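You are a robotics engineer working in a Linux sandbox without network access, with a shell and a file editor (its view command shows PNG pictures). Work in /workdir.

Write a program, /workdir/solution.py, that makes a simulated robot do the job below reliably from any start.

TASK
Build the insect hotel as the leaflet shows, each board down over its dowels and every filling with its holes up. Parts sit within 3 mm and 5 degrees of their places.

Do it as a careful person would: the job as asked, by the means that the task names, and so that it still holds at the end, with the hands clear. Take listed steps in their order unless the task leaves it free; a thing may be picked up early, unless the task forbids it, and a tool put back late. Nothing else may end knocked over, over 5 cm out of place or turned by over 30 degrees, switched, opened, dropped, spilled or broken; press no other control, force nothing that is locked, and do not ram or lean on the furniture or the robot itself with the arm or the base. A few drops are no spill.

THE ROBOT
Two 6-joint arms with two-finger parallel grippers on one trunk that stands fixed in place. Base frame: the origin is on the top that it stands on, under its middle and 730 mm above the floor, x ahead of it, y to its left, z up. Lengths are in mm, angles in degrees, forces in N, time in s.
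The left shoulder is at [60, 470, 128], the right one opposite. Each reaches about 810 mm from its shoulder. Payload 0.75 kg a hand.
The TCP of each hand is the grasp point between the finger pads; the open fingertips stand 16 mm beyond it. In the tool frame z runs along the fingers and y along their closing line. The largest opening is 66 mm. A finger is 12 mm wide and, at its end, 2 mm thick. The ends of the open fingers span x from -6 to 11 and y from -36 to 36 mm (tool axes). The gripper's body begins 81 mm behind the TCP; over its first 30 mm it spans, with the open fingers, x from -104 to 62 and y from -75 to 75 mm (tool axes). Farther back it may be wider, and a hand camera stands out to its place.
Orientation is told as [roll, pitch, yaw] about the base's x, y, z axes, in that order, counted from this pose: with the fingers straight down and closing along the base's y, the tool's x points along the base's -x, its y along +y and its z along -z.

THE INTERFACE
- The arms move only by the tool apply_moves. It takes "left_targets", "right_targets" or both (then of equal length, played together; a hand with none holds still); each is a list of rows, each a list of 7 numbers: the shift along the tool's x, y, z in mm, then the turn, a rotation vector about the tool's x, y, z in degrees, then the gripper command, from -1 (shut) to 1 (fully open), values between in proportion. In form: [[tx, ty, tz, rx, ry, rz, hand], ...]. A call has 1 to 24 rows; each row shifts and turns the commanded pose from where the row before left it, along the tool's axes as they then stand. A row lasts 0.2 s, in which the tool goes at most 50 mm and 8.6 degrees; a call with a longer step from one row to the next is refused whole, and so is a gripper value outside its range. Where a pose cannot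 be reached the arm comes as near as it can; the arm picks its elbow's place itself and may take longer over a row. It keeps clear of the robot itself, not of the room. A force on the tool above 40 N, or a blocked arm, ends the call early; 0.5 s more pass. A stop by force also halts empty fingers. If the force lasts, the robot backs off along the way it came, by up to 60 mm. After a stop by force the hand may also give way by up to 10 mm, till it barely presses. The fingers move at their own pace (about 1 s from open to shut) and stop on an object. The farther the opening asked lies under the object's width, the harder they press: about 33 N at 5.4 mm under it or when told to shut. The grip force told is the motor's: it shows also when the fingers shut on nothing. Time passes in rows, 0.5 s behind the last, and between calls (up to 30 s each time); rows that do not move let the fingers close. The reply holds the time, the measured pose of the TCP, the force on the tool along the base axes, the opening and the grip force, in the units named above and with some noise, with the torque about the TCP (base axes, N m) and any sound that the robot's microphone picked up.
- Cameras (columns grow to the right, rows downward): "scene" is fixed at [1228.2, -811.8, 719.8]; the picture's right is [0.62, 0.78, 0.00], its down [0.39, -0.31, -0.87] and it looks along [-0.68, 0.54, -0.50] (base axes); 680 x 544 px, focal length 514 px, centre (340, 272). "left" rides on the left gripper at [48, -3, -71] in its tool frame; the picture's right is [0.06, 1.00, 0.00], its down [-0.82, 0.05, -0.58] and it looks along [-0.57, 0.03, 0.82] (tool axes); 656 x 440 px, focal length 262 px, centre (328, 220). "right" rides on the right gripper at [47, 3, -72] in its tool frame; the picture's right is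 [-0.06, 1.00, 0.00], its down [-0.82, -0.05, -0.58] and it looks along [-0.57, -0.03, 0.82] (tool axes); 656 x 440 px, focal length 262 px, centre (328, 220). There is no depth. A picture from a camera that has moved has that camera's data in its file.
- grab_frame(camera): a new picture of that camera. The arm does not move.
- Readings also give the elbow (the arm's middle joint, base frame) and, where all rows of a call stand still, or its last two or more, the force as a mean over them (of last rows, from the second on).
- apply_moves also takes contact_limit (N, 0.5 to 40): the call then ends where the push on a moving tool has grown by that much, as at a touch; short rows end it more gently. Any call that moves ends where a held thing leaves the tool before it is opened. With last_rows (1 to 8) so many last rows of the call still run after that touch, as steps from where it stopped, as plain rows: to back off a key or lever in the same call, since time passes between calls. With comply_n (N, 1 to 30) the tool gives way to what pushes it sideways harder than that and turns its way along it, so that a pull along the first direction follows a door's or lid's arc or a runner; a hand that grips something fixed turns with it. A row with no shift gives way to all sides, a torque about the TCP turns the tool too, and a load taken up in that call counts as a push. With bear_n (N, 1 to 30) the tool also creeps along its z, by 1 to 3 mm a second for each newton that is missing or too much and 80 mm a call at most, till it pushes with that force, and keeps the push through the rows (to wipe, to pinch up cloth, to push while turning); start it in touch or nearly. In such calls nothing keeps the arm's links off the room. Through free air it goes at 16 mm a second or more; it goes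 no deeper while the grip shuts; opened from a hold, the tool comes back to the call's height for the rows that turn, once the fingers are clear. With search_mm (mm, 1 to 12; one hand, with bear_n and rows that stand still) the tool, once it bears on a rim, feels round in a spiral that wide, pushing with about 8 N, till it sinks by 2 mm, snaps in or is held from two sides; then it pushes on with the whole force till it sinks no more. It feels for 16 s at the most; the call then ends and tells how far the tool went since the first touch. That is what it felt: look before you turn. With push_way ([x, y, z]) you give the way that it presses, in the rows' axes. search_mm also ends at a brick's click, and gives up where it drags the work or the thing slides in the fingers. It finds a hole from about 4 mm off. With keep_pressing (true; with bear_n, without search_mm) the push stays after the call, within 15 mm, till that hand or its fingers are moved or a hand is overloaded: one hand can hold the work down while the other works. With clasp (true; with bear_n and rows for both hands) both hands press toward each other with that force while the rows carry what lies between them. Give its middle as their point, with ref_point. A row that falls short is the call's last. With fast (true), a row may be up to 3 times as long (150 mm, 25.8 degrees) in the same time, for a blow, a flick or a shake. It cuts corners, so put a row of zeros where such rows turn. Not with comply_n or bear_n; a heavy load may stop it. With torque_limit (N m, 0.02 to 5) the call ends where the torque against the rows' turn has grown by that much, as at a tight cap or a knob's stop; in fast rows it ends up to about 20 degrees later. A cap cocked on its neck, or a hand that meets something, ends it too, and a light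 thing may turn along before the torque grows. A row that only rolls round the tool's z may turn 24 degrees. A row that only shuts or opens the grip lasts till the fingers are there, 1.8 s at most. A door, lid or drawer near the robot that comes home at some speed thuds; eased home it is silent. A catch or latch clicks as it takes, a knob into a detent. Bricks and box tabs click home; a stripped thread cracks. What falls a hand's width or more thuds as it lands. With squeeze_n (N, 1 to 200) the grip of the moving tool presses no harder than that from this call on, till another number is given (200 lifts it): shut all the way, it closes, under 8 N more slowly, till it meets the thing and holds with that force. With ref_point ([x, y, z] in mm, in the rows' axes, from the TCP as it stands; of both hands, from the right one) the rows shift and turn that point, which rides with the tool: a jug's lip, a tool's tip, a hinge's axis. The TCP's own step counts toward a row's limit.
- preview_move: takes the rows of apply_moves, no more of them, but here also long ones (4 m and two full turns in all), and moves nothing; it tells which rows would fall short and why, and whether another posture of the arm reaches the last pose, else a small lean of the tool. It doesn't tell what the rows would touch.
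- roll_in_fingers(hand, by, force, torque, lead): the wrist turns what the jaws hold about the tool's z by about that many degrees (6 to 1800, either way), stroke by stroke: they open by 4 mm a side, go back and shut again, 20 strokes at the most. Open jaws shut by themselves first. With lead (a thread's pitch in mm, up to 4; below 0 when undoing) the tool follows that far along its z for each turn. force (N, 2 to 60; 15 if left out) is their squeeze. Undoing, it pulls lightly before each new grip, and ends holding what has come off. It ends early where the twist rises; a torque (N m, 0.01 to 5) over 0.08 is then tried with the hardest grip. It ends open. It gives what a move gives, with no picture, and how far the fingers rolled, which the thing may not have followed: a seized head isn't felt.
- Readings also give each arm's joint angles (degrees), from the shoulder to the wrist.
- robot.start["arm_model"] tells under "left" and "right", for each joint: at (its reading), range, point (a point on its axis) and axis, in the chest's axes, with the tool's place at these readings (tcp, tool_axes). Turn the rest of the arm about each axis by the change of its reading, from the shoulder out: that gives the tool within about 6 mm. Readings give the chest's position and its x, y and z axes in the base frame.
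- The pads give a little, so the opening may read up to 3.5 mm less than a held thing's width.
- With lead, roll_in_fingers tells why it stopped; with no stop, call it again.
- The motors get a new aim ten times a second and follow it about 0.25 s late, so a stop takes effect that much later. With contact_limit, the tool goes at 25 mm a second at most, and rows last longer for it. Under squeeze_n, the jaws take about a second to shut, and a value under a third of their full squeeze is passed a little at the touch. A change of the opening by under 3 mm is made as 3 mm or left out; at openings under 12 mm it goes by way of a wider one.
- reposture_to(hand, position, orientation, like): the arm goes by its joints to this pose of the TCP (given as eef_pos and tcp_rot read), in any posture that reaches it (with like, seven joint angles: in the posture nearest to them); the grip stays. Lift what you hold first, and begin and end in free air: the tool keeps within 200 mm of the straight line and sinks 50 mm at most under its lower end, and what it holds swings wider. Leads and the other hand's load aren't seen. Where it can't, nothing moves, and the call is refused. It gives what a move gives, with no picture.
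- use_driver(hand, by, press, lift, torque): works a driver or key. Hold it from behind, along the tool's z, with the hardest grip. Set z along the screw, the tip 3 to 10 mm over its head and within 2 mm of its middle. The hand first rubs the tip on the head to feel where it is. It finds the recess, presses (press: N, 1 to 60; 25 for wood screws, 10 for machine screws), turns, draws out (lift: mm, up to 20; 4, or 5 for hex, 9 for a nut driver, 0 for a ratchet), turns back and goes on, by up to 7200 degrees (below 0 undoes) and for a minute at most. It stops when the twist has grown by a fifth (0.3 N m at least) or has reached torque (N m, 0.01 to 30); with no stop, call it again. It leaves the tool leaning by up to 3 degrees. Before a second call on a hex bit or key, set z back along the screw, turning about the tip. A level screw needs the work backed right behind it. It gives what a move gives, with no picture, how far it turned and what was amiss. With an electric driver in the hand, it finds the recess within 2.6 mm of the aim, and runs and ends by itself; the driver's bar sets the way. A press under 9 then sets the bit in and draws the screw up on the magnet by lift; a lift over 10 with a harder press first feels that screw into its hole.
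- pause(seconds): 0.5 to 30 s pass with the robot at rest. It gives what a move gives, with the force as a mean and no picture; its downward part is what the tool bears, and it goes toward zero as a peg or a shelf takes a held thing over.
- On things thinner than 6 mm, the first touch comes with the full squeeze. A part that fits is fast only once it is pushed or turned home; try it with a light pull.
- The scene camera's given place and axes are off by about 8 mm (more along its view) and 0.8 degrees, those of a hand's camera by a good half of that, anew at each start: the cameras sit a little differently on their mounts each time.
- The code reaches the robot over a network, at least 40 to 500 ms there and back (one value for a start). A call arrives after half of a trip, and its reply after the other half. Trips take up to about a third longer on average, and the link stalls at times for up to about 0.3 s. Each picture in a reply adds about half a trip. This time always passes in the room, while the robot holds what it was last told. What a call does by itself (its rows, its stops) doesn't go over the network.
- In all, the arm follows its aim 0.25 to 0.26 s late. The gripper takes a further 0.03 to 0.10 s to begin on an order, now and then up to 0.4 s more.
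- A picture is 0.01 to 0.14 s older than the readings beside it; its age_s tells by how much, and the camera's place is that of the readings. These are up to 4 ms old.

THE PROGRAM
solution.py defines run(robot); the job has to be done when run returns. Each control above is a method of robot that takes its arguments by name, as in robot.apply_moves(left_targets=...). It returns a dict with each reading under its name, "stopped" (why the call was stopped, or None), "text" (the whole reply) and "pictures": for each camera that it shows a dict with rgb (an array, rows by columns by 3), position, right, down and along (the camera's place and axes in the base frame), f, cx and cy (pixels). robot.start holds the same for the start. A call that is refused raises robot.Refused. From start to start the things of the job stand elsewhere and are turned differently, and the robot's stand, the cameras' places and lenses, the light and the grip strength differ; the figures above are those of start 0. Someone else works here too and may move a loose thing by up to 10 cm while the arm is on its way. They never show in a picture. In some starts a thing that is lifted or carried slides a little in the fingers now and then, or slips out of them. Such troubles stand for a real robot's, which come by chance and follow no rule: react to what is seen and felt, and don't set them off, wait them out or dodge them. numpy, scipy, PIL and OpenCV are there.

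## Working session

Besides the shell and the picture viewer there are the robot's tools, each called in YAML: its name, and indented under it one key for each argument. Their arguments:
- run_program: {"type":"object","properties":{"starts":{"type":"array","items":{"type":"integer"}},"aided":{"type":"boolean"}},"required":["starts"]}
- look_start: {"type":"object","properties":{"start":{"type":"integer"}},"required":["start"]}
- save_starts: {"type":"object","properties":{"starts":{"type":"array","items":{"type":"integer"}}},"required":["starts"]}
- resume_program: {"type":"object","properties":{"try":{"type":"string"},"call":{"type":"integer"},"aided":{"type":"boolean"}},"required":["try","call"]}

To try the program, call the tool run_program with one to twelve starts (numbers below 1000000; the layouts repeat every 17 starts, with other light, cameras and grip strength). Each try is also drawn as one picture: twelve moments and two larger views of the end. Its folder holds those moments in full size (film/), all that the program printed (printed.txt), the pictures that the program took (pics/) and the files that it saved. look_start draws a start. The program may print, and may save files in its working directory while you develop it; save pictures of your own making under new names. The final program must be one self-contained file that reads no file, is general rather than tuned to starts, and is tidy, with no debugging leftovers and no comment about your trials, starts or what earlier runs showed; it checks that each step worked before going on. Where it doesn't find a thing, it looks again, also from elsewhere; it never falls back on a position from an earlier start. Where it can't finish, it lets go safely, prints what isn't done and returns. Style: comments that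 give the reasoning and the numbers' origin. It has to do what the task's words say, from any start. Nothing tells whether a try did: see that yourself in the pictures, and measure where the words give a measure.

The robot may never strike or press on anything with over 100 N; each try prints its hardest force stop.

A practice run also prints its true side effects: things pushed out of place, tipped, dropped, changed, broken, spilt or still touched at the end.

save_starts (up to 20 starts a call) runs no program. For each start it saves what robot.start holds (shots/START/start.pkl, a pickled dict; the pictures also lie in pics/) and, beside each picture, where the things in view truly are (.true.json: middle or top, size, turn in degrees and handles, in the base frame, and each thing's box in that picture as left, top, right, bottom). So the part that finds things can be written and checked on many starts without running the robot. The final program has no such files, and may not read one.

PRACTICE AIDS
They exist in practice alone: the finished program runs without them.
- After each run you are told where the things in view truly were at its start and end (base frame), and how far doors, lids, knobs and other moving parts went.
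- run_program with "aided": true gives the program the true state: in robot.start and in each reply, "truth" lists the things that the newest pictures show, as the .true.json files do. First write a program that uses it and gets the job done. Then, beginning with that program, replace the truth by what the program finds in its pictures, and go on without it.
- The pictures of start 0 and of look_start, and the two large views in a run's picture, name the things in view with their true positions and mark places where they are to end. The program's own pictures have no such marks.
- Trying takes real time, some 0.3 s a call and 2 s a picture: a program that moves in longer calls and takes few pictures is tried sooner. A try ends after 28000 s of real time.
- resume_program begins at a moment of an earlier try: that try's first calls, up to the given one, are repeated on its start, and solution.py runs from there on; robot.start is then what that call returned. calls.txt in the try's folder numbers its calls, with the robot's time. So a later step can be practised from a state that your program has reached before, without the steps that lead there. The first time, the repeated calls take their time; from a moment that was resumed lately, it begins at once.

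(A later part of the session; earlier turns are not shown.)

View /workdir/w/v.png

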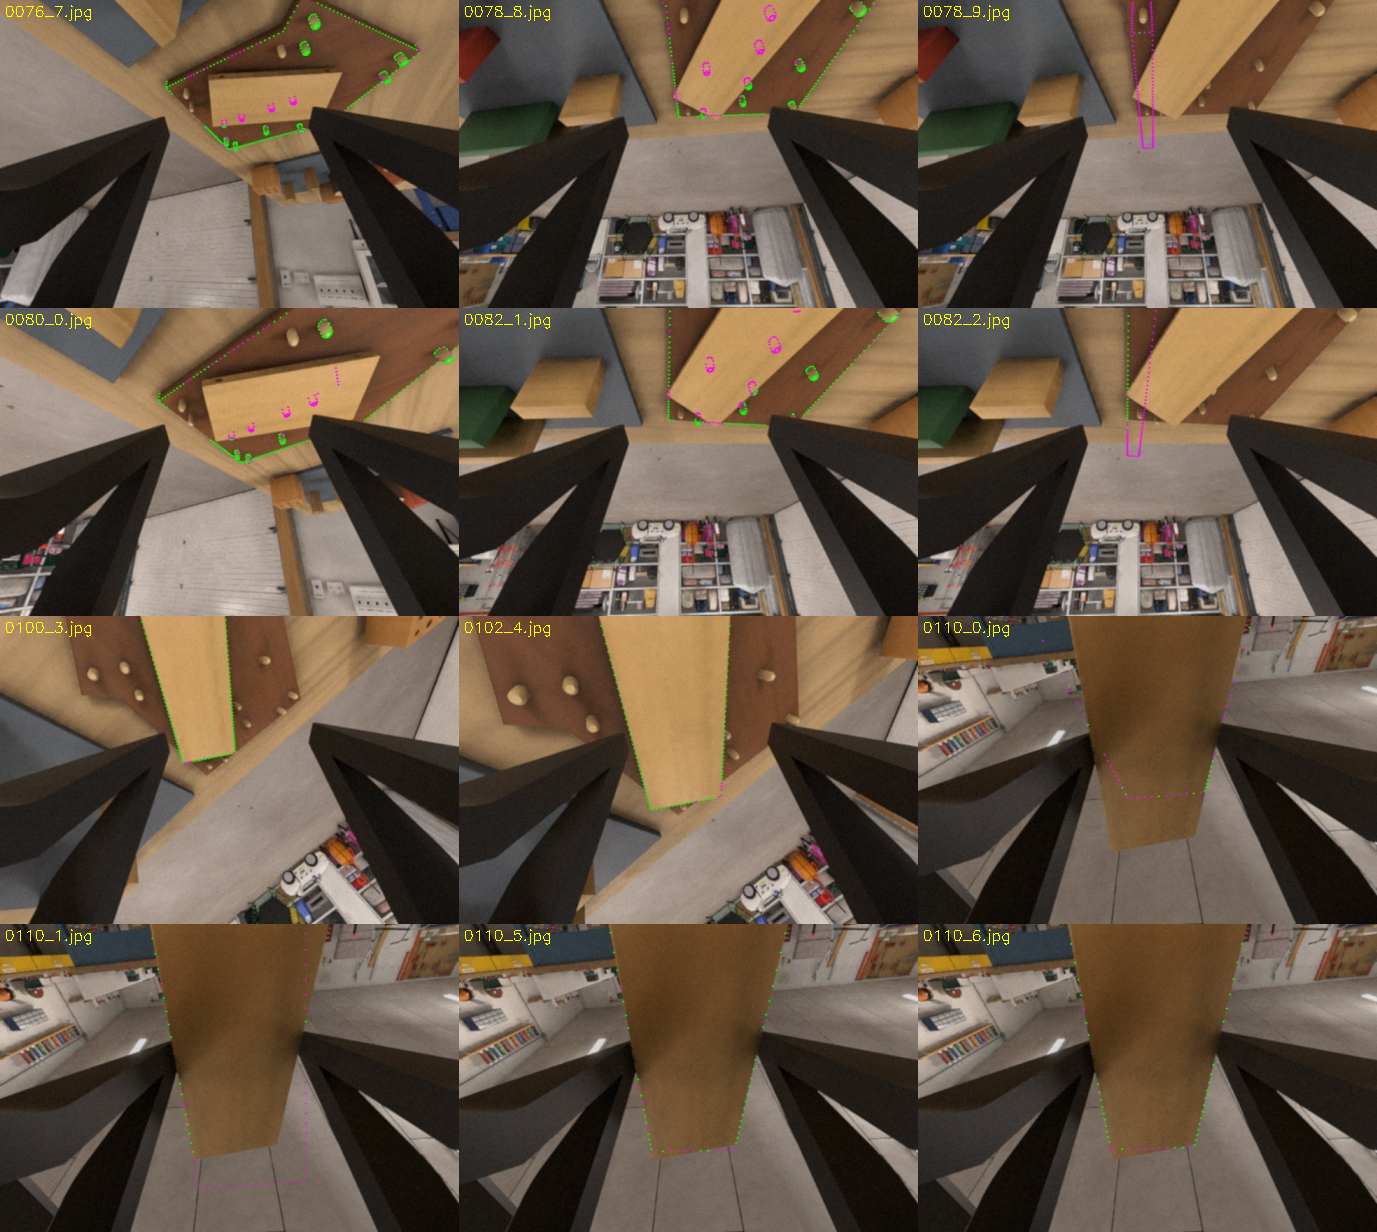

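```bash
cd /workdir; wc -l src/*.py; cat src/10_geom.py src/20_arm.py
```

```text
    91 src/10_geom.py
    59 src/20_arm.py
   272 src/30_vision.py
   167 src/35_parts.py
   374 src/40_find.py
   275 src/50_move.py
   226 src/55_plan.py
   797 src/60_job.py
  2261 total
import functools
import itertools
import math
from collections import Counter

import cv2
import numpy as np
from scipy.optimize import least_squares
from scipy.sparse import csr_matrix
from scipy.sparse.csgraph import dijkstra
from scipy.spatial import ConvexHull, KDTree
from scipy.spatial.transform import Rotation

# ---------------------------------------------------------------------------------------------
# Poses are 4 x 4 matrices; lengths are in mm and angles in degrees.
# ---------------------------------------------------------------------------------------------

X, Y, Z = np.eye(3)
inv = np.linalg.inv
norm = np.linalg.norm


def rot(axes, angles):
    """Turns about these axes, each taken as the turns before have left it."""
    R = np.eye(3)
    for axis, angle in zip(axes.upper(), np.atleast_1d(angles)):
        c, s = math.cos(math.radians(angle)), math.sin(math.radians(angle))
        R = R @ {'X': ((1, 0, 0), (0, c, -s), (0, s, c)), 'Y': ((c, 0, s), (0, 1, 0), (-s, 0, c)),
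                 'Z': ((c, -s, 0), (s, c, 0), (0, 0, 1))}[axis]
    return R


def turn(vector):
    return Rotation.from_rotvec(np.asarray(vector, float), degrees=True).as_matrix()


def turn_of(R):
    return Rotation.from_matrix(R[:3, :3]).as_rotvec(degrees=True)


def pose(p=(0, 0, 0), R=np.eye(3)):
    T = np.eye(4)
    T[:3, :3], T[:3, 3] = R, p
    return T


def flat(x, y, yaw, z=0.0):
    return pose((x, y, z), rot('z', yaw))


def place(T, points):
    return np.asarray(points, float) @ T[:3, :3].T + T[:3, 3]


def shifted(T, step):
    return pose(step) @ T


def twisted(T, twist, about=None):
    """T shifted by twist[:3] and turned by twist[3:] about a point, all in base axes."""
    about = T[:3, 3] if about is None else about
    R = turn(twist[3:])
    return pose(about + twist[:3] + R @ (T[:3, 3] - about), R @ T[:3, :3])


def twist_to(A, B):
    return np.r_[B[:3, 3] - A[:3, 3], turn_of(B[:3, :3] @ A[:3, :3].T)]


def bearing(v):
    return np.degrees(np.arctan2(v[1], v[0]))


def wrap(angle, period=360.0):
    return (angle + period / 2) % period - period / 2


def unit(v):
    v = np.asarray(v, float)
    return v / np.maximum(norm(v, axis=-1, keepdims=True), 1e-9)


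def nudged(T, twist):
    """T moved by a twist in its own axes."""
    return T @ pose(twist[:3], turn(twist[3:]))


def offset(A, B):
    """The twist in A's axes that takes A to B."""
    move = inv(A) @ B
    return np.r_[move[:3, 3], turn_of(move)]


# ---------------------------------------------------------------------------------------------
# The arms' geometry
# ---------------------------------------------------------------------------------------------

SHOULDER = {'left': np.array([60.0, 470, 128]), 'right': np.array([60.0, -470, 128])}
# Link lengths, as in robot.start["arm_model"]; the upper arm is cranked by 60 mm.
UPPER, FORE, HAND = np.hypot(300, 60), 300.0, 199.8
CRANK = np.degrees(np.arctan2(60, 300))
# Joint ranges, less a margin; elbow and wrist also keep away from being stretched straight.
LOWEST = np.array([-150, -85, 27, -150, 14, -165])
HIGHEST = np.array([150, 66, 160, 150, 120, 165])
DOWN = np.diag([-1.0, 1, -1])
MOUNT = {'left': pose((47.4, -2.7, -71.1), rot('ZXZ', (-93.45, 35.06, 180))),
         'right': pose((47.7, 2.8, -72.2), rot('ZXZ', (-86.55, 35.06, 180)))}
WIDE = 66.0
TIP = np.array([3.4, 0, 16.7])      # the middle between the fingertips, in the tool's frame


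def limb(side, q):
    """Elbow, wrist and tool pose at these joint angles."""
    R = rot('ZY', (q[0], q[1] + CRANK))
    elbow = SHOULDER[side] + UPPER * R[:, 2]
    R = rot('ZY', (q[0], q[1] + q[2]))
    wrist = elbow + FORE * R[:, 2]
    R = R @ rot('ZYZ', q[3:])
    return elbow, wrist, pose(wrist + HAND * R[:, 2], R)


def outreach(q):
    """How far the wrist is from the waist's axis; near that axis the waist would have to spin round."""
    return UPPER * np.sin(np.radians(q[..., 1] + CRANK)) + FORE * np.sin(np.radians(q[..., 1] + q[..., 2]))


def joints(side, T):
    """Joint angles for one or many tool poses, elbow up; a pose out of reach gives the stretched arm."""
    x, y, z = np.moveaxis(T[..., :3, 3] - HAND * T[..., :3, 2] - SHOULDER[side], -1, 0)
    d = np.clip(np.sqrt(x * x + y * y + z * z), 50, UPPER + FORE - 0.1)
    waist, drop = np.arctan2(y, x), np.arctan2(np.hypot(x, y), z)
    upper = drop - np.arccos((UPPER**2 + d * d - FORE**2) / (2 * UPPER * d))
    fore = drop + np.arccos((FORE**2 + d * d - UPPER**2) / (2 * FORE * d))
    # The rows of the tool's rotation, taken into the forearm's frame.
    a, b, c = np.moveaxis(T[..., :3, :3], (-2, -1), (0, 1))
    a, b = np.cos(waist) * a + np.sin(waist) * b, np.cos(waist) * b - np.sin(waist) * a
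    a, c = np.cos(fore) * a - np.sin(fore) * c, np.sin(fore) * a + np.cos(fore) * c
    q = [waist, upper, fore - upper, np.arctan2(b[2], a[2]), np.arctan2(np.hypot(a[2], b[2]), c[2]), np.arctan2(c[1], -c[0])]
    return np.degrees(np.stack(q, -1)) + CRANK * np.array([0, -1, 1, 0, 0, 0])


def tool(tip, heading, tilt=0.0, roll=0.0):
    """The tool pose with its fingertips at tip, closing across the heading and leaning to it by tilt."""
    R = rot('ZXY', (heading, roll, 180 - tilt))
    return pose(tip - R @ TIP, R)


def camera_pose(picture):
    axes = np.array([picture['right'], picture['down'], picture['along']], float).T
    return pose(picture['position'], Rotation.from_matrix(axes).as_matrix())
```

```bash
cd /workdir; cat src/50_move.py src/55_plan.py
```

```text
# ---------------------------------------------------------------------------------------------
# Moving an arm
# ---------------------------------------------------------------------------------------------

# Friction lets each joint trail its command by about this many degrees, whichever way it turns.
PLAY = np.array([0.22, 1.25, 0.55, 0.35, 0.45, 0.3])
# How stiff the joints are, in N mm a degree.
STIFFNESS = np.array([750, 3200, 3000, 200, 600, 200])
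# The gripper's body as the task describes it, and the post in the middle of the robot.
OUTLINE = rectangle(166, 150) - [21, 0]
BODY = np.array([(*p, z) for a, b in zip(OUTLINE, np.roll(OUTLINE, 1, 0)) for p, _ in strokes(a, b, 9) for z in (-81, -111)]
                + grid(np.linspace(-104, 62, 9), np.linspace(-75, 75, 9), -81))
CORNERS = np.array(grid((-104, 62), (-75, 75), -81) + grid((-1.4, 8.3), (0,), 16.7))
POST = Thing(Shape([prism(circle(52, 8), 0, 110, 'finger'), prism(circle(25, 8), 0, 900, 'finger', step=300)]), np.eye(4))


def finger_cloud():
    """Points all over a finger: its blade tapers from the carriage to the tip."""
    tip, root = np.array(FINGER_HULLS[0])[[0, 1, 3, 2]], np.array(FINGER_HULLS[0])[[4, 5, 7, 6]]
    rings = [tip + k * (root - tip) for k in (0, 0.08, 0.17, 0.28, 0.4, 0.55, 0.7, 0.85, 1)]
    carriage = [(x, y, z) for x in (-24, 0, 23) for y in (5, 20, 34) for z in (-50, -68)] + [(23, 28, -40)]
    return np.concatenate(rings + [(r + np.roll(r, 1, 0)) / 2 for r in rings] + [carriage])


FINGER = finger_cloud()


def hand_points(gap):
    return np.concatenate([BODY, *both_fingers(FINGER, gap)])


class Trouble(Exception):
    """A step did not work."""


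class Arm:
    """One arm, moved in true coordinates: its readings are corrected by what its camera saw."""

    def __init__(self, robot, side):
        self.robot, self.side = robot, side
        self.offsets = np.zeros(6)          # true joint angles minus read ones
        self.mount = MOUNT[side].copy()     # true place of the camera on the tool
        self.fingers = None                 # the fit of the fingers that this place rests on
        self.balance = np.zeros(3)          # this camera's colour cast
        self.way = np.zeros(6)              # the way in which each joint turned last
        self.gap = WIDE                     # commanded opening
        self.held = None                    # the thing in the fingers, posed in the tool's frame
        self.read(robot.start)
        self.aim = self.q.copy()            # commanded joint angles
        self.told_mount = inv(self.T) @ camera_pose(robot.start['pictures'][side])

    def read(self, reply):
        # The pose is told ten times as finely as the joint angles, so they are derived from it.
        R = rot('ZYX', reply[self.side + '_tcp_rot'][::-1]) @ DOWN
        self.q = joints(self.side, pose(reply[self.side + '_eef_pos'], R))
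        self.opening = reply[self.side + '_opening']
        self.force = np.array(reply[self.side + '_ft_force'])

    # --- What the arm can do ---

    def pose_at(self, q):
        return limb(self.side, q + self.offsets)[2]

    def joints_for(self, T):
        return joints(self.side, T) - self.offsets

    @property
    def T(self):
        return self.pose_at(self.q)

    def heading(self, point):
        return bearing(np.asarray(point)[:2] - SHOULDER[self.side][:2])

    def strain(self, T, slack=0):
        """How awkward one or many tool poses are; infinite beyond a joint's range or under the bench top."""
        q = self.joints_for(T)
        low = (T[..., 2, :3] @ CORNERS.T).min(-1) + T[..., 2, 3]
        fine = ((LOWEST - slack < q) & (q < HIGHEST + slack)).all(-1) & (low > 1 - 2 * slack) & (outreach(q) > 110 - 4 * slack)
        stretched = np.maximum(LOWEST + 14 - q, 0)[..., [2, 4]].sum(-1)
        return np.where(fine, stretched + 0.04 * abs(q[..., [3, 5]]).sum(-1), np.inf)

    def reaches(self, T, slack=0):
        return np.isfinite(self.strain(T, slack))

    def clearance(self, q, things, gap=None, load=False):
        """The least distance of hand, links and, if asked, the held thing from the things and the bench."""
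        elbow, wrist, T = limb(self.side, q + self.offsets)
        points = hand_points(self.gap or self.opening if gap is None else gap)
        if load and self.held:
            points = np.r_[points, place(self.held.T, self.held.shape.edges[::3, 0])]
        points = place(T, points)
        # The links as balls. The upper arm runs straight up to its crank, 60 mm behind the elbow.
        crank = SHOULDER[self.side] + 300 * rot('ZY', (q + self.offsets)[:2])[:, 2]
        balls = np.concatenate([np.linspace(SHOULDER[self.side], crank, 12)[3:], np.linspace(elbow, wrist, 8),
                                np.linspace(wrist, T[:3, 3], 5)[1:2]])
        radii = np.array([28] * 7 + [45, 50, 58, 45] + [35] * 5 + [42, 42])
        return min(points[:, 2].min(), -depth_in(things, points).max(), (-depth_in(things, balls, 90) - radii).min())

    # --- Moves ---

    def send(self, aims, **options):
        """Commands these joint angles one after the other."""
        rows, here = [], limb(self.side, self.aim)[2]
        for aim in aims:
            size = twist_to(here, limb(self.side, aim)[2])
            # A row may go 50 mm and 8.6 degrees.
            parts = int(max(norm(size[:3]) / 44, norm(size[3:]) / 7.5, abs(aim - self.aim).max() / 9)) + 1
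            for q in np.linspace(self.aim, aim, parts + 1)[1:]:
                there = limb(self.side, q)[2]
                rows.append([*map(float, offset(here, there)), float(2 * self.gap / WIDE - 1)])
                here = there
            self.aim = np.array(aim)
        for first in range(0, len(rows), 24):
            try:
                reply = self.robot.apply_moves(**{self.side + '_targets': rows[first:first + 24]}, **options)
                self.read(reply)
                stopped = reply['stopped'] or ('out of reach' if 'out of reach' in reply['text'] else None)
            except self.robot.Refused as refusal:
                stopped = f'refused: {refusal}'
            if stopped:
                self.way, self.aim = np.zeros(6), self.q.copy()
                raise Trouble(f'the {self.side} arm stopped: {stopped}')

    def follow(self, path, rest=1, tie=1.0, push=None):
        """Leads the joints along a path, commanding each ahead by its play and by what a push needs.

        Rows are relative, so in free air this share of the miss at the end is taken to be the command's.
        """
        aims, last = [], self.q
        for q in path:
            self.way = np.where(abs(q - last) > 0.02, np.sign(q - last), self.way)
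            if not aims and tie and abs(last + PLAY * self.way - self.aim).max() > 0.1:
                aims.append(last + PLAY * self.way)
            aims.append(q + PLAY * self.way + (0 if push is None else self.bend(q, push)))
            last = q
        self.send(aims + aims[-1:] * rest)
        self.aim = self.aim + tie * (self.q + PLAY * self.way - self.aim)

    def levers(self, q):
        """How far each joint moves the fingertips, in mm a degree."""
        return np.array([place(self.pose_at(q + 0.1 * e), TIP) - place(self.pose_at(q), TIP) for e in np.eye(6)]) / 0.1

    def bend(self, q, force):
        """How far the joints give way when the tool pushes with this force."""
        return np.degrees(self.levers(q)) @ force / STIFFNESS

    def veer(self, shift):
        """A joint step for a small shift sideways. It spares shoulder and elbow, whose play would lift the hand."""
        return np.linalg.pinv(self.levers(self.q)[:, :2].T * [1, 0, 0, 1, 1, 0]) @ shift[:2]

    def line(self, A, B, step):
        twist = twist_to(A, B)
        n = int(max(norm(twist[:3]) / step, norm(twist[3:]) / (step / 5))) + 1
        return [self.joints_for(twisted(A, twist * (i + 1) / n)) for i in range(n)]

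    def swing(self, a, b):
        twist = twist_to(self.pose_at(a), self.pose_at(b))
        n = int(max(norm(twist[:3]) / 36, norm(twist[3:]) / 6.3, abs(b - a).max() / 8)) + 1
        return list(np.linspace(a, b, n + 1)[1:])

    def slide(self, T, step=12.0, **options):
        """Goes straight to a pose."""
        if not self.reaches(T, 8):
            raise Trouble(f'the {self.side} arm does not reach')
        self.follow(self.line(self.T, T, step), **options)

    def ascent(self, T, height):
        """Joint angles for lifting the tool; where the reach ends, the whole arm turns up about its shoulder."""
        path = [self.joints_for(T)]
        for z in np.linspace(0, height, int(height / 15) + 2)[1:]:
            if self.reaches(shifted(T, z * Z), 4):
                path.append(self.joints_for(shifted(T, z * Z)))
            else:
                short = T[2, 3] + z - self.pose_at(path[-1])[2, 3]
                path.append(path[-1] - np.eye(6)[1] * np.degrees(short / norm((T[:3, 3] - SHOULDER[self.side])[:2])))
        return path[1:]

    def above(self, T, height):
        return self.pose_at(self.ascent(T, height)[-1])

    def rise(self, height):
        self.follow(self.ascent(self.T, height))

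    def raised(self, q, angle):
        """The whole arm turned up about its shoulder, but with the wrist kept away from the waist's axis."""
        up = q - angle * np.eye(6)[1]
        out = max(min(outreach(q), 150) - outreach(up), 0) * rot('Z', q[0] + self.offsets[0]) @ X
        return np.clip(np.r_[self.joints_for(shifted(self.pose_at(up), out))[:3], q[3:]], LOWEST - 8, HIGHEST + 8)

    def travel(self, T, things, rest=2):
        """Swings to a pose, with the arm raised on the way by as much as it takes to stay clear."""
        a, b = self.q, self.joints_for(T)
        margin = min(25, self.clearance(a, things, load=True) - 1, self.clearance(b, things, load=True) - 1)
        routes = []
        for lift in (0, 4, 8, 14, 22, 32, 45, 60):
            stops = [a, b] if lift == 0 else [a, self.raised(a, lift), self.raised(b, lift), b]
            path = [q for u, v in zip(stops, stops[1:]) for q in self.swing(u, v)]
            routes.append((min(self.clearance(q, things, load=True) for q in path), path))
            if routes[-1][0] >= margin:
                break
        room, path = max(routes, key=lambda route: route[0])
        if room < min(margin, 3) - 3:
            raise Trouble(f'no clear way for the {self.side} arm')
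        self.follow(path, rest)

    def settle(self, T, within, tries):
        """Comes to rest exactly at a pose, with every joint's play taken up for going on downward.

        As on a machine tool, each try backs off and comes in alike, so the last miss can be taken off.
        A small miss is as much chance as bias, and only half of it is.
        """
        goal = self.joints_for(T)
        going = self.joints_for(shifted(T, -10 * Z)) - goal
        way = np.where(abs(going) > 0.05, np.sign(going), np.where(self.way == 0, 1, self.way))
        back = way * (0.15 + 0.35 * PLAY)
        for attempt in range(tries):
            if self.miss(T) < within and (self.way == way).all():
                break
            self.follow([goal - back, goal - back, goal - back / 2, goal], rest=2, tie=0.5 if attempt else 0.8)

    def miss(self, T):
        """How far the held thing's foot, or else the fingertips, are from where T puts them; height counts less."""
        points = place(self.held.T, self.held.shape.foot) if self.held else TIP[None]
        return norm((place(self.T, points) - place(T, points)) * [1, 1, 0.25], axis=1).max()

    def sink(self, depth, firmness=0):
        """Goes straight down from a settled pose for as long as the tool follows; tells whether it got there."""
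        start, lead, force = self.T, self.aim - self.q, self.force[2]
        for down in np.linspace(0, depth, math.ceil(depth / 4) + 1)[1:]:
            aim = self.joints_for(shifted(start, -down * Z)) + lead
            self.send([(self.aim + aim) / 2, aim, aim])
            # In free air the height scatters by 1 mm and the force by 1.5 N; a board swings in the fingers at 8 N.
            if max(self.T[2, 3] - (start[2, 3] - down), self.force[2] - force) > 4.5 + firmness:
                return False
        return True

    def relax(self):
        """Takes the strain out of the arm, so that it does not spring when it lets go."""
        self.send([self.q])
        self.way = np.zeros(6)

    def grip(self, gap, **options):
        self.gap = gap
        self.send([self.aim], **options)

    # --- Pictures ---

    def snap(self):
        """A picture, and the joint readings that go with it."""
        picture = self.robot.grab_frame(camera=self.side)['pictures'][self.side]
        self.q = joints(self.side, camera_pose(picture) @ inv(self.told_mount))
        return picture, self.q, self.opening

    def view(self, picture, q, opening):
        T = self.pose_at(q)
        view = View(picture, T @ self.mount, self.balance)
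        for hull in FINGER_HULLS:
            for points in both_fingers(hull, opening):
                view.hide(place(T, points))
        return view

    def look(self):
        return self.view(*self.snap())

    def vantage(self, target, distance, things, swing=0, tilt=0, spin=0):
        """The pose nearest to the wish from which the target shows just above the fingertips."""
        wishes = itertools.product((0, 8, 16, 24, 32, 40), (1, 0.6, 0.2), (1, 1.25, 1.6, 2))
        for more, part, times in sorted(wishes, key=lambda w: w[0] + 30 * (1 - w[1]) + 60 * (w[2] - 1)):
            R = rot('ZYZ', (self.heading(target) + part * swing, 180 - tilt - more, spin))
            T = pose(target - R @ place(self.mount, times * distance * unit((0, -0.25, 1))), R)
            if self.reaches(T, -4) and self.clearance(self.joints_for(T), things, load=True) > 25:
                return T
        return None


# ---------------------------------------------------------------------------------------------
# Planning. The arms reach the whole bench only with the hand leaning outward, so a part may have to
# be put down and taken anew on its way, and the hotel is drawn towards the arm that works on it.
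# ---------------------------------------------------------------------------------------------

def let_go_height(kind):
    """The fingers have no room in a cell, so a filling is let go when it is at least this far in."""
    return 0 if kind in BOARDS else 28 if kind == 'log' else 22


class Grips:
    """The ways to pinch a kind of part: tool poses T in its frame, with widths and costs.

    Those that can put it into the hotel have a family; within one they differ only by the part's symmetry.
    """

    def __init__(self, kind):
        size, rows, families = SIZES[kind], [], {}
        frames = [rot('Z', yaw) for yaw in range(0, 360, 15 if kind in ROUND else 90)]
        for R in frames + ([] if kind in ROUND else [rot('X', 90), rot('X', -90)]):
            length, width, height = size if kind in ROUND else abs(size @ R).round(1)
            if width > WIDE - 1.5:
                continue
            middle = pose(size[2] / 2 * Z, R)
            for tilt, depth in itertools.product(range(-180, 180, 10), (14, 27)):
                way = rot('Y', -tilt) @ -Z
                inside = 0.5 / max(abs(way[0]) / length, abs(way[2]) / height)
                tip = -way * max(inside - depth, 0)
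                if kind in ROUND:
                    tip[0] = 3 * way[0]     # past the axis, or the fingers would squeeze it out
                rows.append((middle @ tool(tip, 0, tilt), width, 10 + 0.4 * norm(tip), -1))
            if R[2, 2] > 0.5 and (kind not in BOARDS or width == THICK):
                for tilt, x, depth, cost in self.pinches(kind, length):
                    tip = np.array([x + (kind in ROUND) * tilt / 15, 0, height / 2 - depth])
                    family = families.setdefault((width, tilt, cost), len(families))
                    rows.append((middle @ tool(tip, 0, tilt), width, 0.3 * abs(tilt - 20) + cost, family))
        self.T, self.width, self.cost, self.family = map(np.array, zip(*rows))

    @staticmethod
    def pinches(kind, length):
        """How to pinch a part's top: with what tilt, how far from its middle, how deep, and at what cost."""
        for tilt in range(0, 46, 5):
            if kind in BOARDS:
                # So near to its end that the camera sees that end down to its foot.
                near = min(min(34, 40 - tilt / 3) - length / 2, 0)
                yield from [(tilt, near, 15, 0), (tilt, near - 10, 15, 8), (tilt, near - 4, 9, 12)]
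            else:
                yield from [(tilt, 0, 10, 0)] + [(tilt, -12, 10, 14)] * bool(kind not in ROUND and length > 30)


GRIPS = {kind: Grips(kind) for kind in SIZES}
# At the end of its reach the hand may come at a part a little askew: the closing fingers square it.
SKEWS = np.array([0, 5, -5, 10, -10, 15, -15, 21, -21])
SKEWED = np.array([twisted(np.eye(4), np.r_[0, 0, 0, skew, 0, 0], TIP) for skew in SKEWS])


def open_for(width):
    """The boards stand close together; the leaflet's thin card is known least well."""
    return min(WIDE, width + (11 if width == THICK else 16 if width > THICK else 40))


def put_strain(arm, kind, T, slack=0):
    """The strain of lowering a part into the hotel, for the tool poses at which it would sit."""
    return np.maximum(*(arm.strain(shifted(T, lift * Z), slack) for lift in (let_go_height(kind), 70)))


@functools.cache
def fitting_grips(n):
    """The grips with which the hand has room among the earlier parts when it puts in the nth."""
    (kind, goal), grips = GOALS[n], GRIPS[GOALS[n][0]]
    earlier = [Thing(hotel_shape([Thing(SHAPES[kind], T) for kind, T in GOALS[:n]]), np.eye(4))]
    hands = shifted(goal, let_go_height(kind) * Z) @ grips.T
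    return [g for g in np.flatnonzero(grips.family >= 0)
            if depth_in(earlier, place(hands[g], hand_points(grips.width[g] + 10))).max() < -2]


def put_costs(arm, n, hotel, things):
    """The cost of putting in the nth part by each grip, with the hotel at this pose among these things."""
    (kind, goal), fit = GOALS[n], fitting_grips(n)
    hands, costs = hotel @ goal @ GRIPS[kind].T, np.full(len(GRIPS[kind].T), np.inf)
    costs[fit] = put_strain(arm, kind, hands[fit])
    tall = [thing for thing in things if thing.kind not in SIZES and thing.kind != 'mat']
    for g in np.flatnonzero(np.isfinite(costs)):
        room = arm.clearance(arm.joints_for(shifted(hands[g], let_go_height(kind) * Z)), tall, WIDE)
        costs[g] += np.inf if room < 8 else max(20 - room, 0)
    return costs


class Move:
    """A part is taken by a grip, with a skew, and put at T: in the hotel if this is its last move."""

    def __init__(self, part, cost, grip, skew, T, last):
        self.part, self.cost, self.grip, self.skew, self.T, self.last = part, cost, grip, skew, T, last


class Planner:
    """Finds a part's way to its goal, by way of resting poses at some free spots if need be."""

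    def __init__(self, arm, part, goal, at_goal, spots, things):
        self.arm, self.part, self.goal, self.things = arm, part, goal, things
        self.grips = grips = GRIPS[part.kind]
        self.twins = np.where(grips.family[:, None] == grips.family, at_goal, np.inf).argmin(1)
        self.rests = np.array([flat(*spot[:2], yaw, spot[2]) @ stance.rests[0] for spot in spots for stance in STANCES
                               if stance.kind == part.kind for yaw in range(0, 360, 20)]).reshape(-1, 4, 4)
        at_rest = np.full((len(self.rests), len(grips.T)), np.inf)
        for costs, rest in zip(at_rest, self.rests):
            level = abs(grips.T[:, :3, 1] @ rest[2, :3]) < 0.1
            holds = rest @ grips.T[level]
            costs[level] = (arm.strain(shifted(holds, -4 * Z)) + arm.strain(holds, -3)
                            + grips.cost[level] + 30 * (1 - rest[2, 2]))
        # Working back from the goal: the cost of going on from each resting pose and grip, with so many moves to come.
        self.onward = [np.where(grips.family[self.twins] == grips.family, at_goal[self.twins], np.inf)[None]]
        for _ in range(3):
            self.onward.append(at_rest + (at_rest + self.onward[-1].min(0, initial=np.inf)).min(1)[:, None])
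        self.known = {}

    def room(self, T, g):
        return self.arm.clearance(self.arm.joints_for(T), self.things, open_for(self.grips.width[g]))

    def leads_on(self, rest, g, moves):
        if not np.isfinite(self.onward[moves][rest, g]) or self.room(self.rests[rest] @ self.grips.T[g], g) < 5:
            return False
        if (rest, moves) not in self.known:
            self.known[rest, moves] = self.cheapest(self.rests[rest], moves - 1)
        return self.known[rest, moves] is not None

    def cheapest(self, T, moves):
        """The best move from this pose after which so many more are needed, or None."""
        grips, best = self.grips, None
        picks = (T @ grips.T)[:, None] @ SKEWED
        # Fingers that close at a slant have to lever the part off the bench.
        totals = (self.arm.strain(picks) + 1.5 * abs(SKEWS) + 40 * abs(picks[..., 2, 1]) + 1000 * moves
                  + (grips.cost + self.onward[moves].min(0, initial=np.inf))[:, None])
        for g, k in zip(*np.unravel_index(np.argsort(totals, None)[:500], totals.shape)):
            limit = best.cost if best else np.inf
            if totals[g, k] >= limit:
                break
            fingers = place(picks[g, k], np.concatenate(both_fingers(FINGER, open_for(grips.width[g]))))
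            if depth_in([Thing(self.part.shape, T)], fingers).max() > -min(2, (WIDE - grips.width[g]) / 3):
                continue
            room = self.room(picks[g, k], g)
            cost = totals[g, k] + 5 * max(6 - room, 0)
            if room > 1.2 and cost < limit:
                if moves == 0:
                    best = Move(self.part, cost, g, k, self.goal @ grips.T[self.twins[g]] @ inv(grips.T[g]), True)
                for rest in np.argsort(self.onward[moves][:, g])[:12] if moves else ():
                    if self.leads_on(rest, g, moves):
                        best = Move(self.part, cost, g, k, self.rests[rest], False)
                        break
        return best

    def first_move(self):
        return next(filter(None, (self.cheapest(self.part.T, moves) for moves in range(4))), None)


class Floor:
    """The bench from above: how far each point is from the things and from the bench's edge."""

    def __init__(self, centre, bench, things, overhang):
        self.plan = Plan(centre, 640, 5)
        taken = np.zeros(self.plan.xy.shape[:2], np.uint8)
        for thing in things:
            for solid in thing.shape.solids:
                self.paint(taken, place(thing.T, solid.points))
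        for shoulder in SHOULDER.values():
            self.paint(taken, circle(110, 16, shoulder[:2]))
        top = self.paint(np.zeros_like(taken), bench)
        self.room = np.minimum(self.distance(1 - taken), self.distance(top) - self.distance(1 - top) + overhang)

    def paint(self, image, points):
        return cv2.fillConvexPoly(image, cv2.convexHull(self.plan.cells(points).round().astype(np.int32)), 1)

    def distance(self, mask):
        return self.plan.cell * cv2.distanceTransform(mask, cv2.DIST_L2, 5) - self.plan.cell / 2

    def routes(self, T, outline, turning):
        """The poses to which an outline at T can be dragged, the cost of getting there, and each one's forerunner.

        The floor's centre is the point that it turns about. The grid has steps of 10 mm, which cost 10,
        and of 7.5 degrees, whose cost is given.
        """
        centre, steps, yaws = self.plan.corner + 640, np.arange(-36, 37), np.arange(48) * 7.5
        rim = np.array([p for a, b in zip(outline, np.roll(outline, 1, 0)) for p, _ in strokes(a, b, 10)] + list(outline))
        turned = np.array([twisted(T, np.r_[0, 0, 0, 0, 0, yaw], np.r_[centre, 0]) for yaw in yaws])
        room = np.full((48, 73, 73), np.inf)
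        for layer, P in zip(room, turned):
            for column, row in self.plan.cells(place(P, np.c_[rim, 0 * rim[:, 0]])).round().astype(int):
                np.minimum(layer, self.room[row - 72:row + 73:2, column - 72:column + 73:2], out=layer)
        free = np.pad(room[:, 1:-1, 1:-1] >= min(5, room[0, 36, 36]), ((0, 0), (1, 1), (1, 1)))
        number, nodes = np.cumsum(free).reshape(free.shape) - 1, np.argwhere(free)
        toll, links = 1 + (np.maximum(25 - room[free], 0) / 6)**2, []
        for step in itertools.product((-1, 0, 1), repeat=3):
            other = tuple(((nodes + step) % free.shape).T)
            here = np.flatnonzero(free[other])
            links.append((norm(np.multiply(step, (turning, 10, 10))) * toll[number[other][here]], here, number[other][here]))
        lengths, sources, ends = map(np.concatenate, zip(*links))
        cost, before = dijkstra(csr_matrix((lengths, (sources, ends)), (len(nodes),) * 2),
                                indices=number[0, 36, 36], return_predecessors=True)
        poses = turned[nodes[:, 0]]
        poses[:, :2, 3] += 10 * steps[nodes[:, :0:-1]]
        return poses, cost + 10 * toll, before


def hotel_handles(built):
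    """Where the hotel can be held for dragging, as (tool pose, width, cost): by two dowels or by a wall."""
    handles = []
    for a, b in itertools.permutations(bare_dowels(built), 2):
        if norm(a - b) < 51:
            for tilt in range(0, 56, 5):
                tip = np.r_[(a + b) / 2 + tilt / 30 * unit(b - a)[::-1] * [1, -1], THICK + 2 + tilt / 12]
                handles.append((tool(tip, bearing(b - a) - 90, tilt), norm(a - b) + 6))
    for part in built[:len(WALLS)]:
        length, _, height = SIZES[part.kind]
        for x, heading, tilt in itertools.product((-0.28, 0, 0.28) if length > 100 else (0,), (0, 180), range(0, 46, 5)):
            handles.append((part.T @ tool(np.array([x * length, 0, height - 15]), heading, tilt), THICK))
    hotel = [Thing(hotel_shape(built), np.eye(4))]
    return [(T, width, 0.1 * norm(T[:2, 3] - MIDDLE[:2]) - 10 * T[2, 2] + 500 * (width != THICK)) for T, width in handles
            if depth_in(hotel, place(T, hand_points(open_for(width)))).max() < -1.6]


def leaflet_handles():
    """The card is pinched by its faces, at its top edge."""
    return [(pose(R=rot('Y', -30)) @ tool(np.array([-1.5, y, 277]), heading, tilt), 3.0, 0.2 * abs(y) + 0.2 * abs(tilt))
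            for y in range(-180, 181, 30) for heading in (90, -90) for tilt in range(-30, 46, 15)]
```

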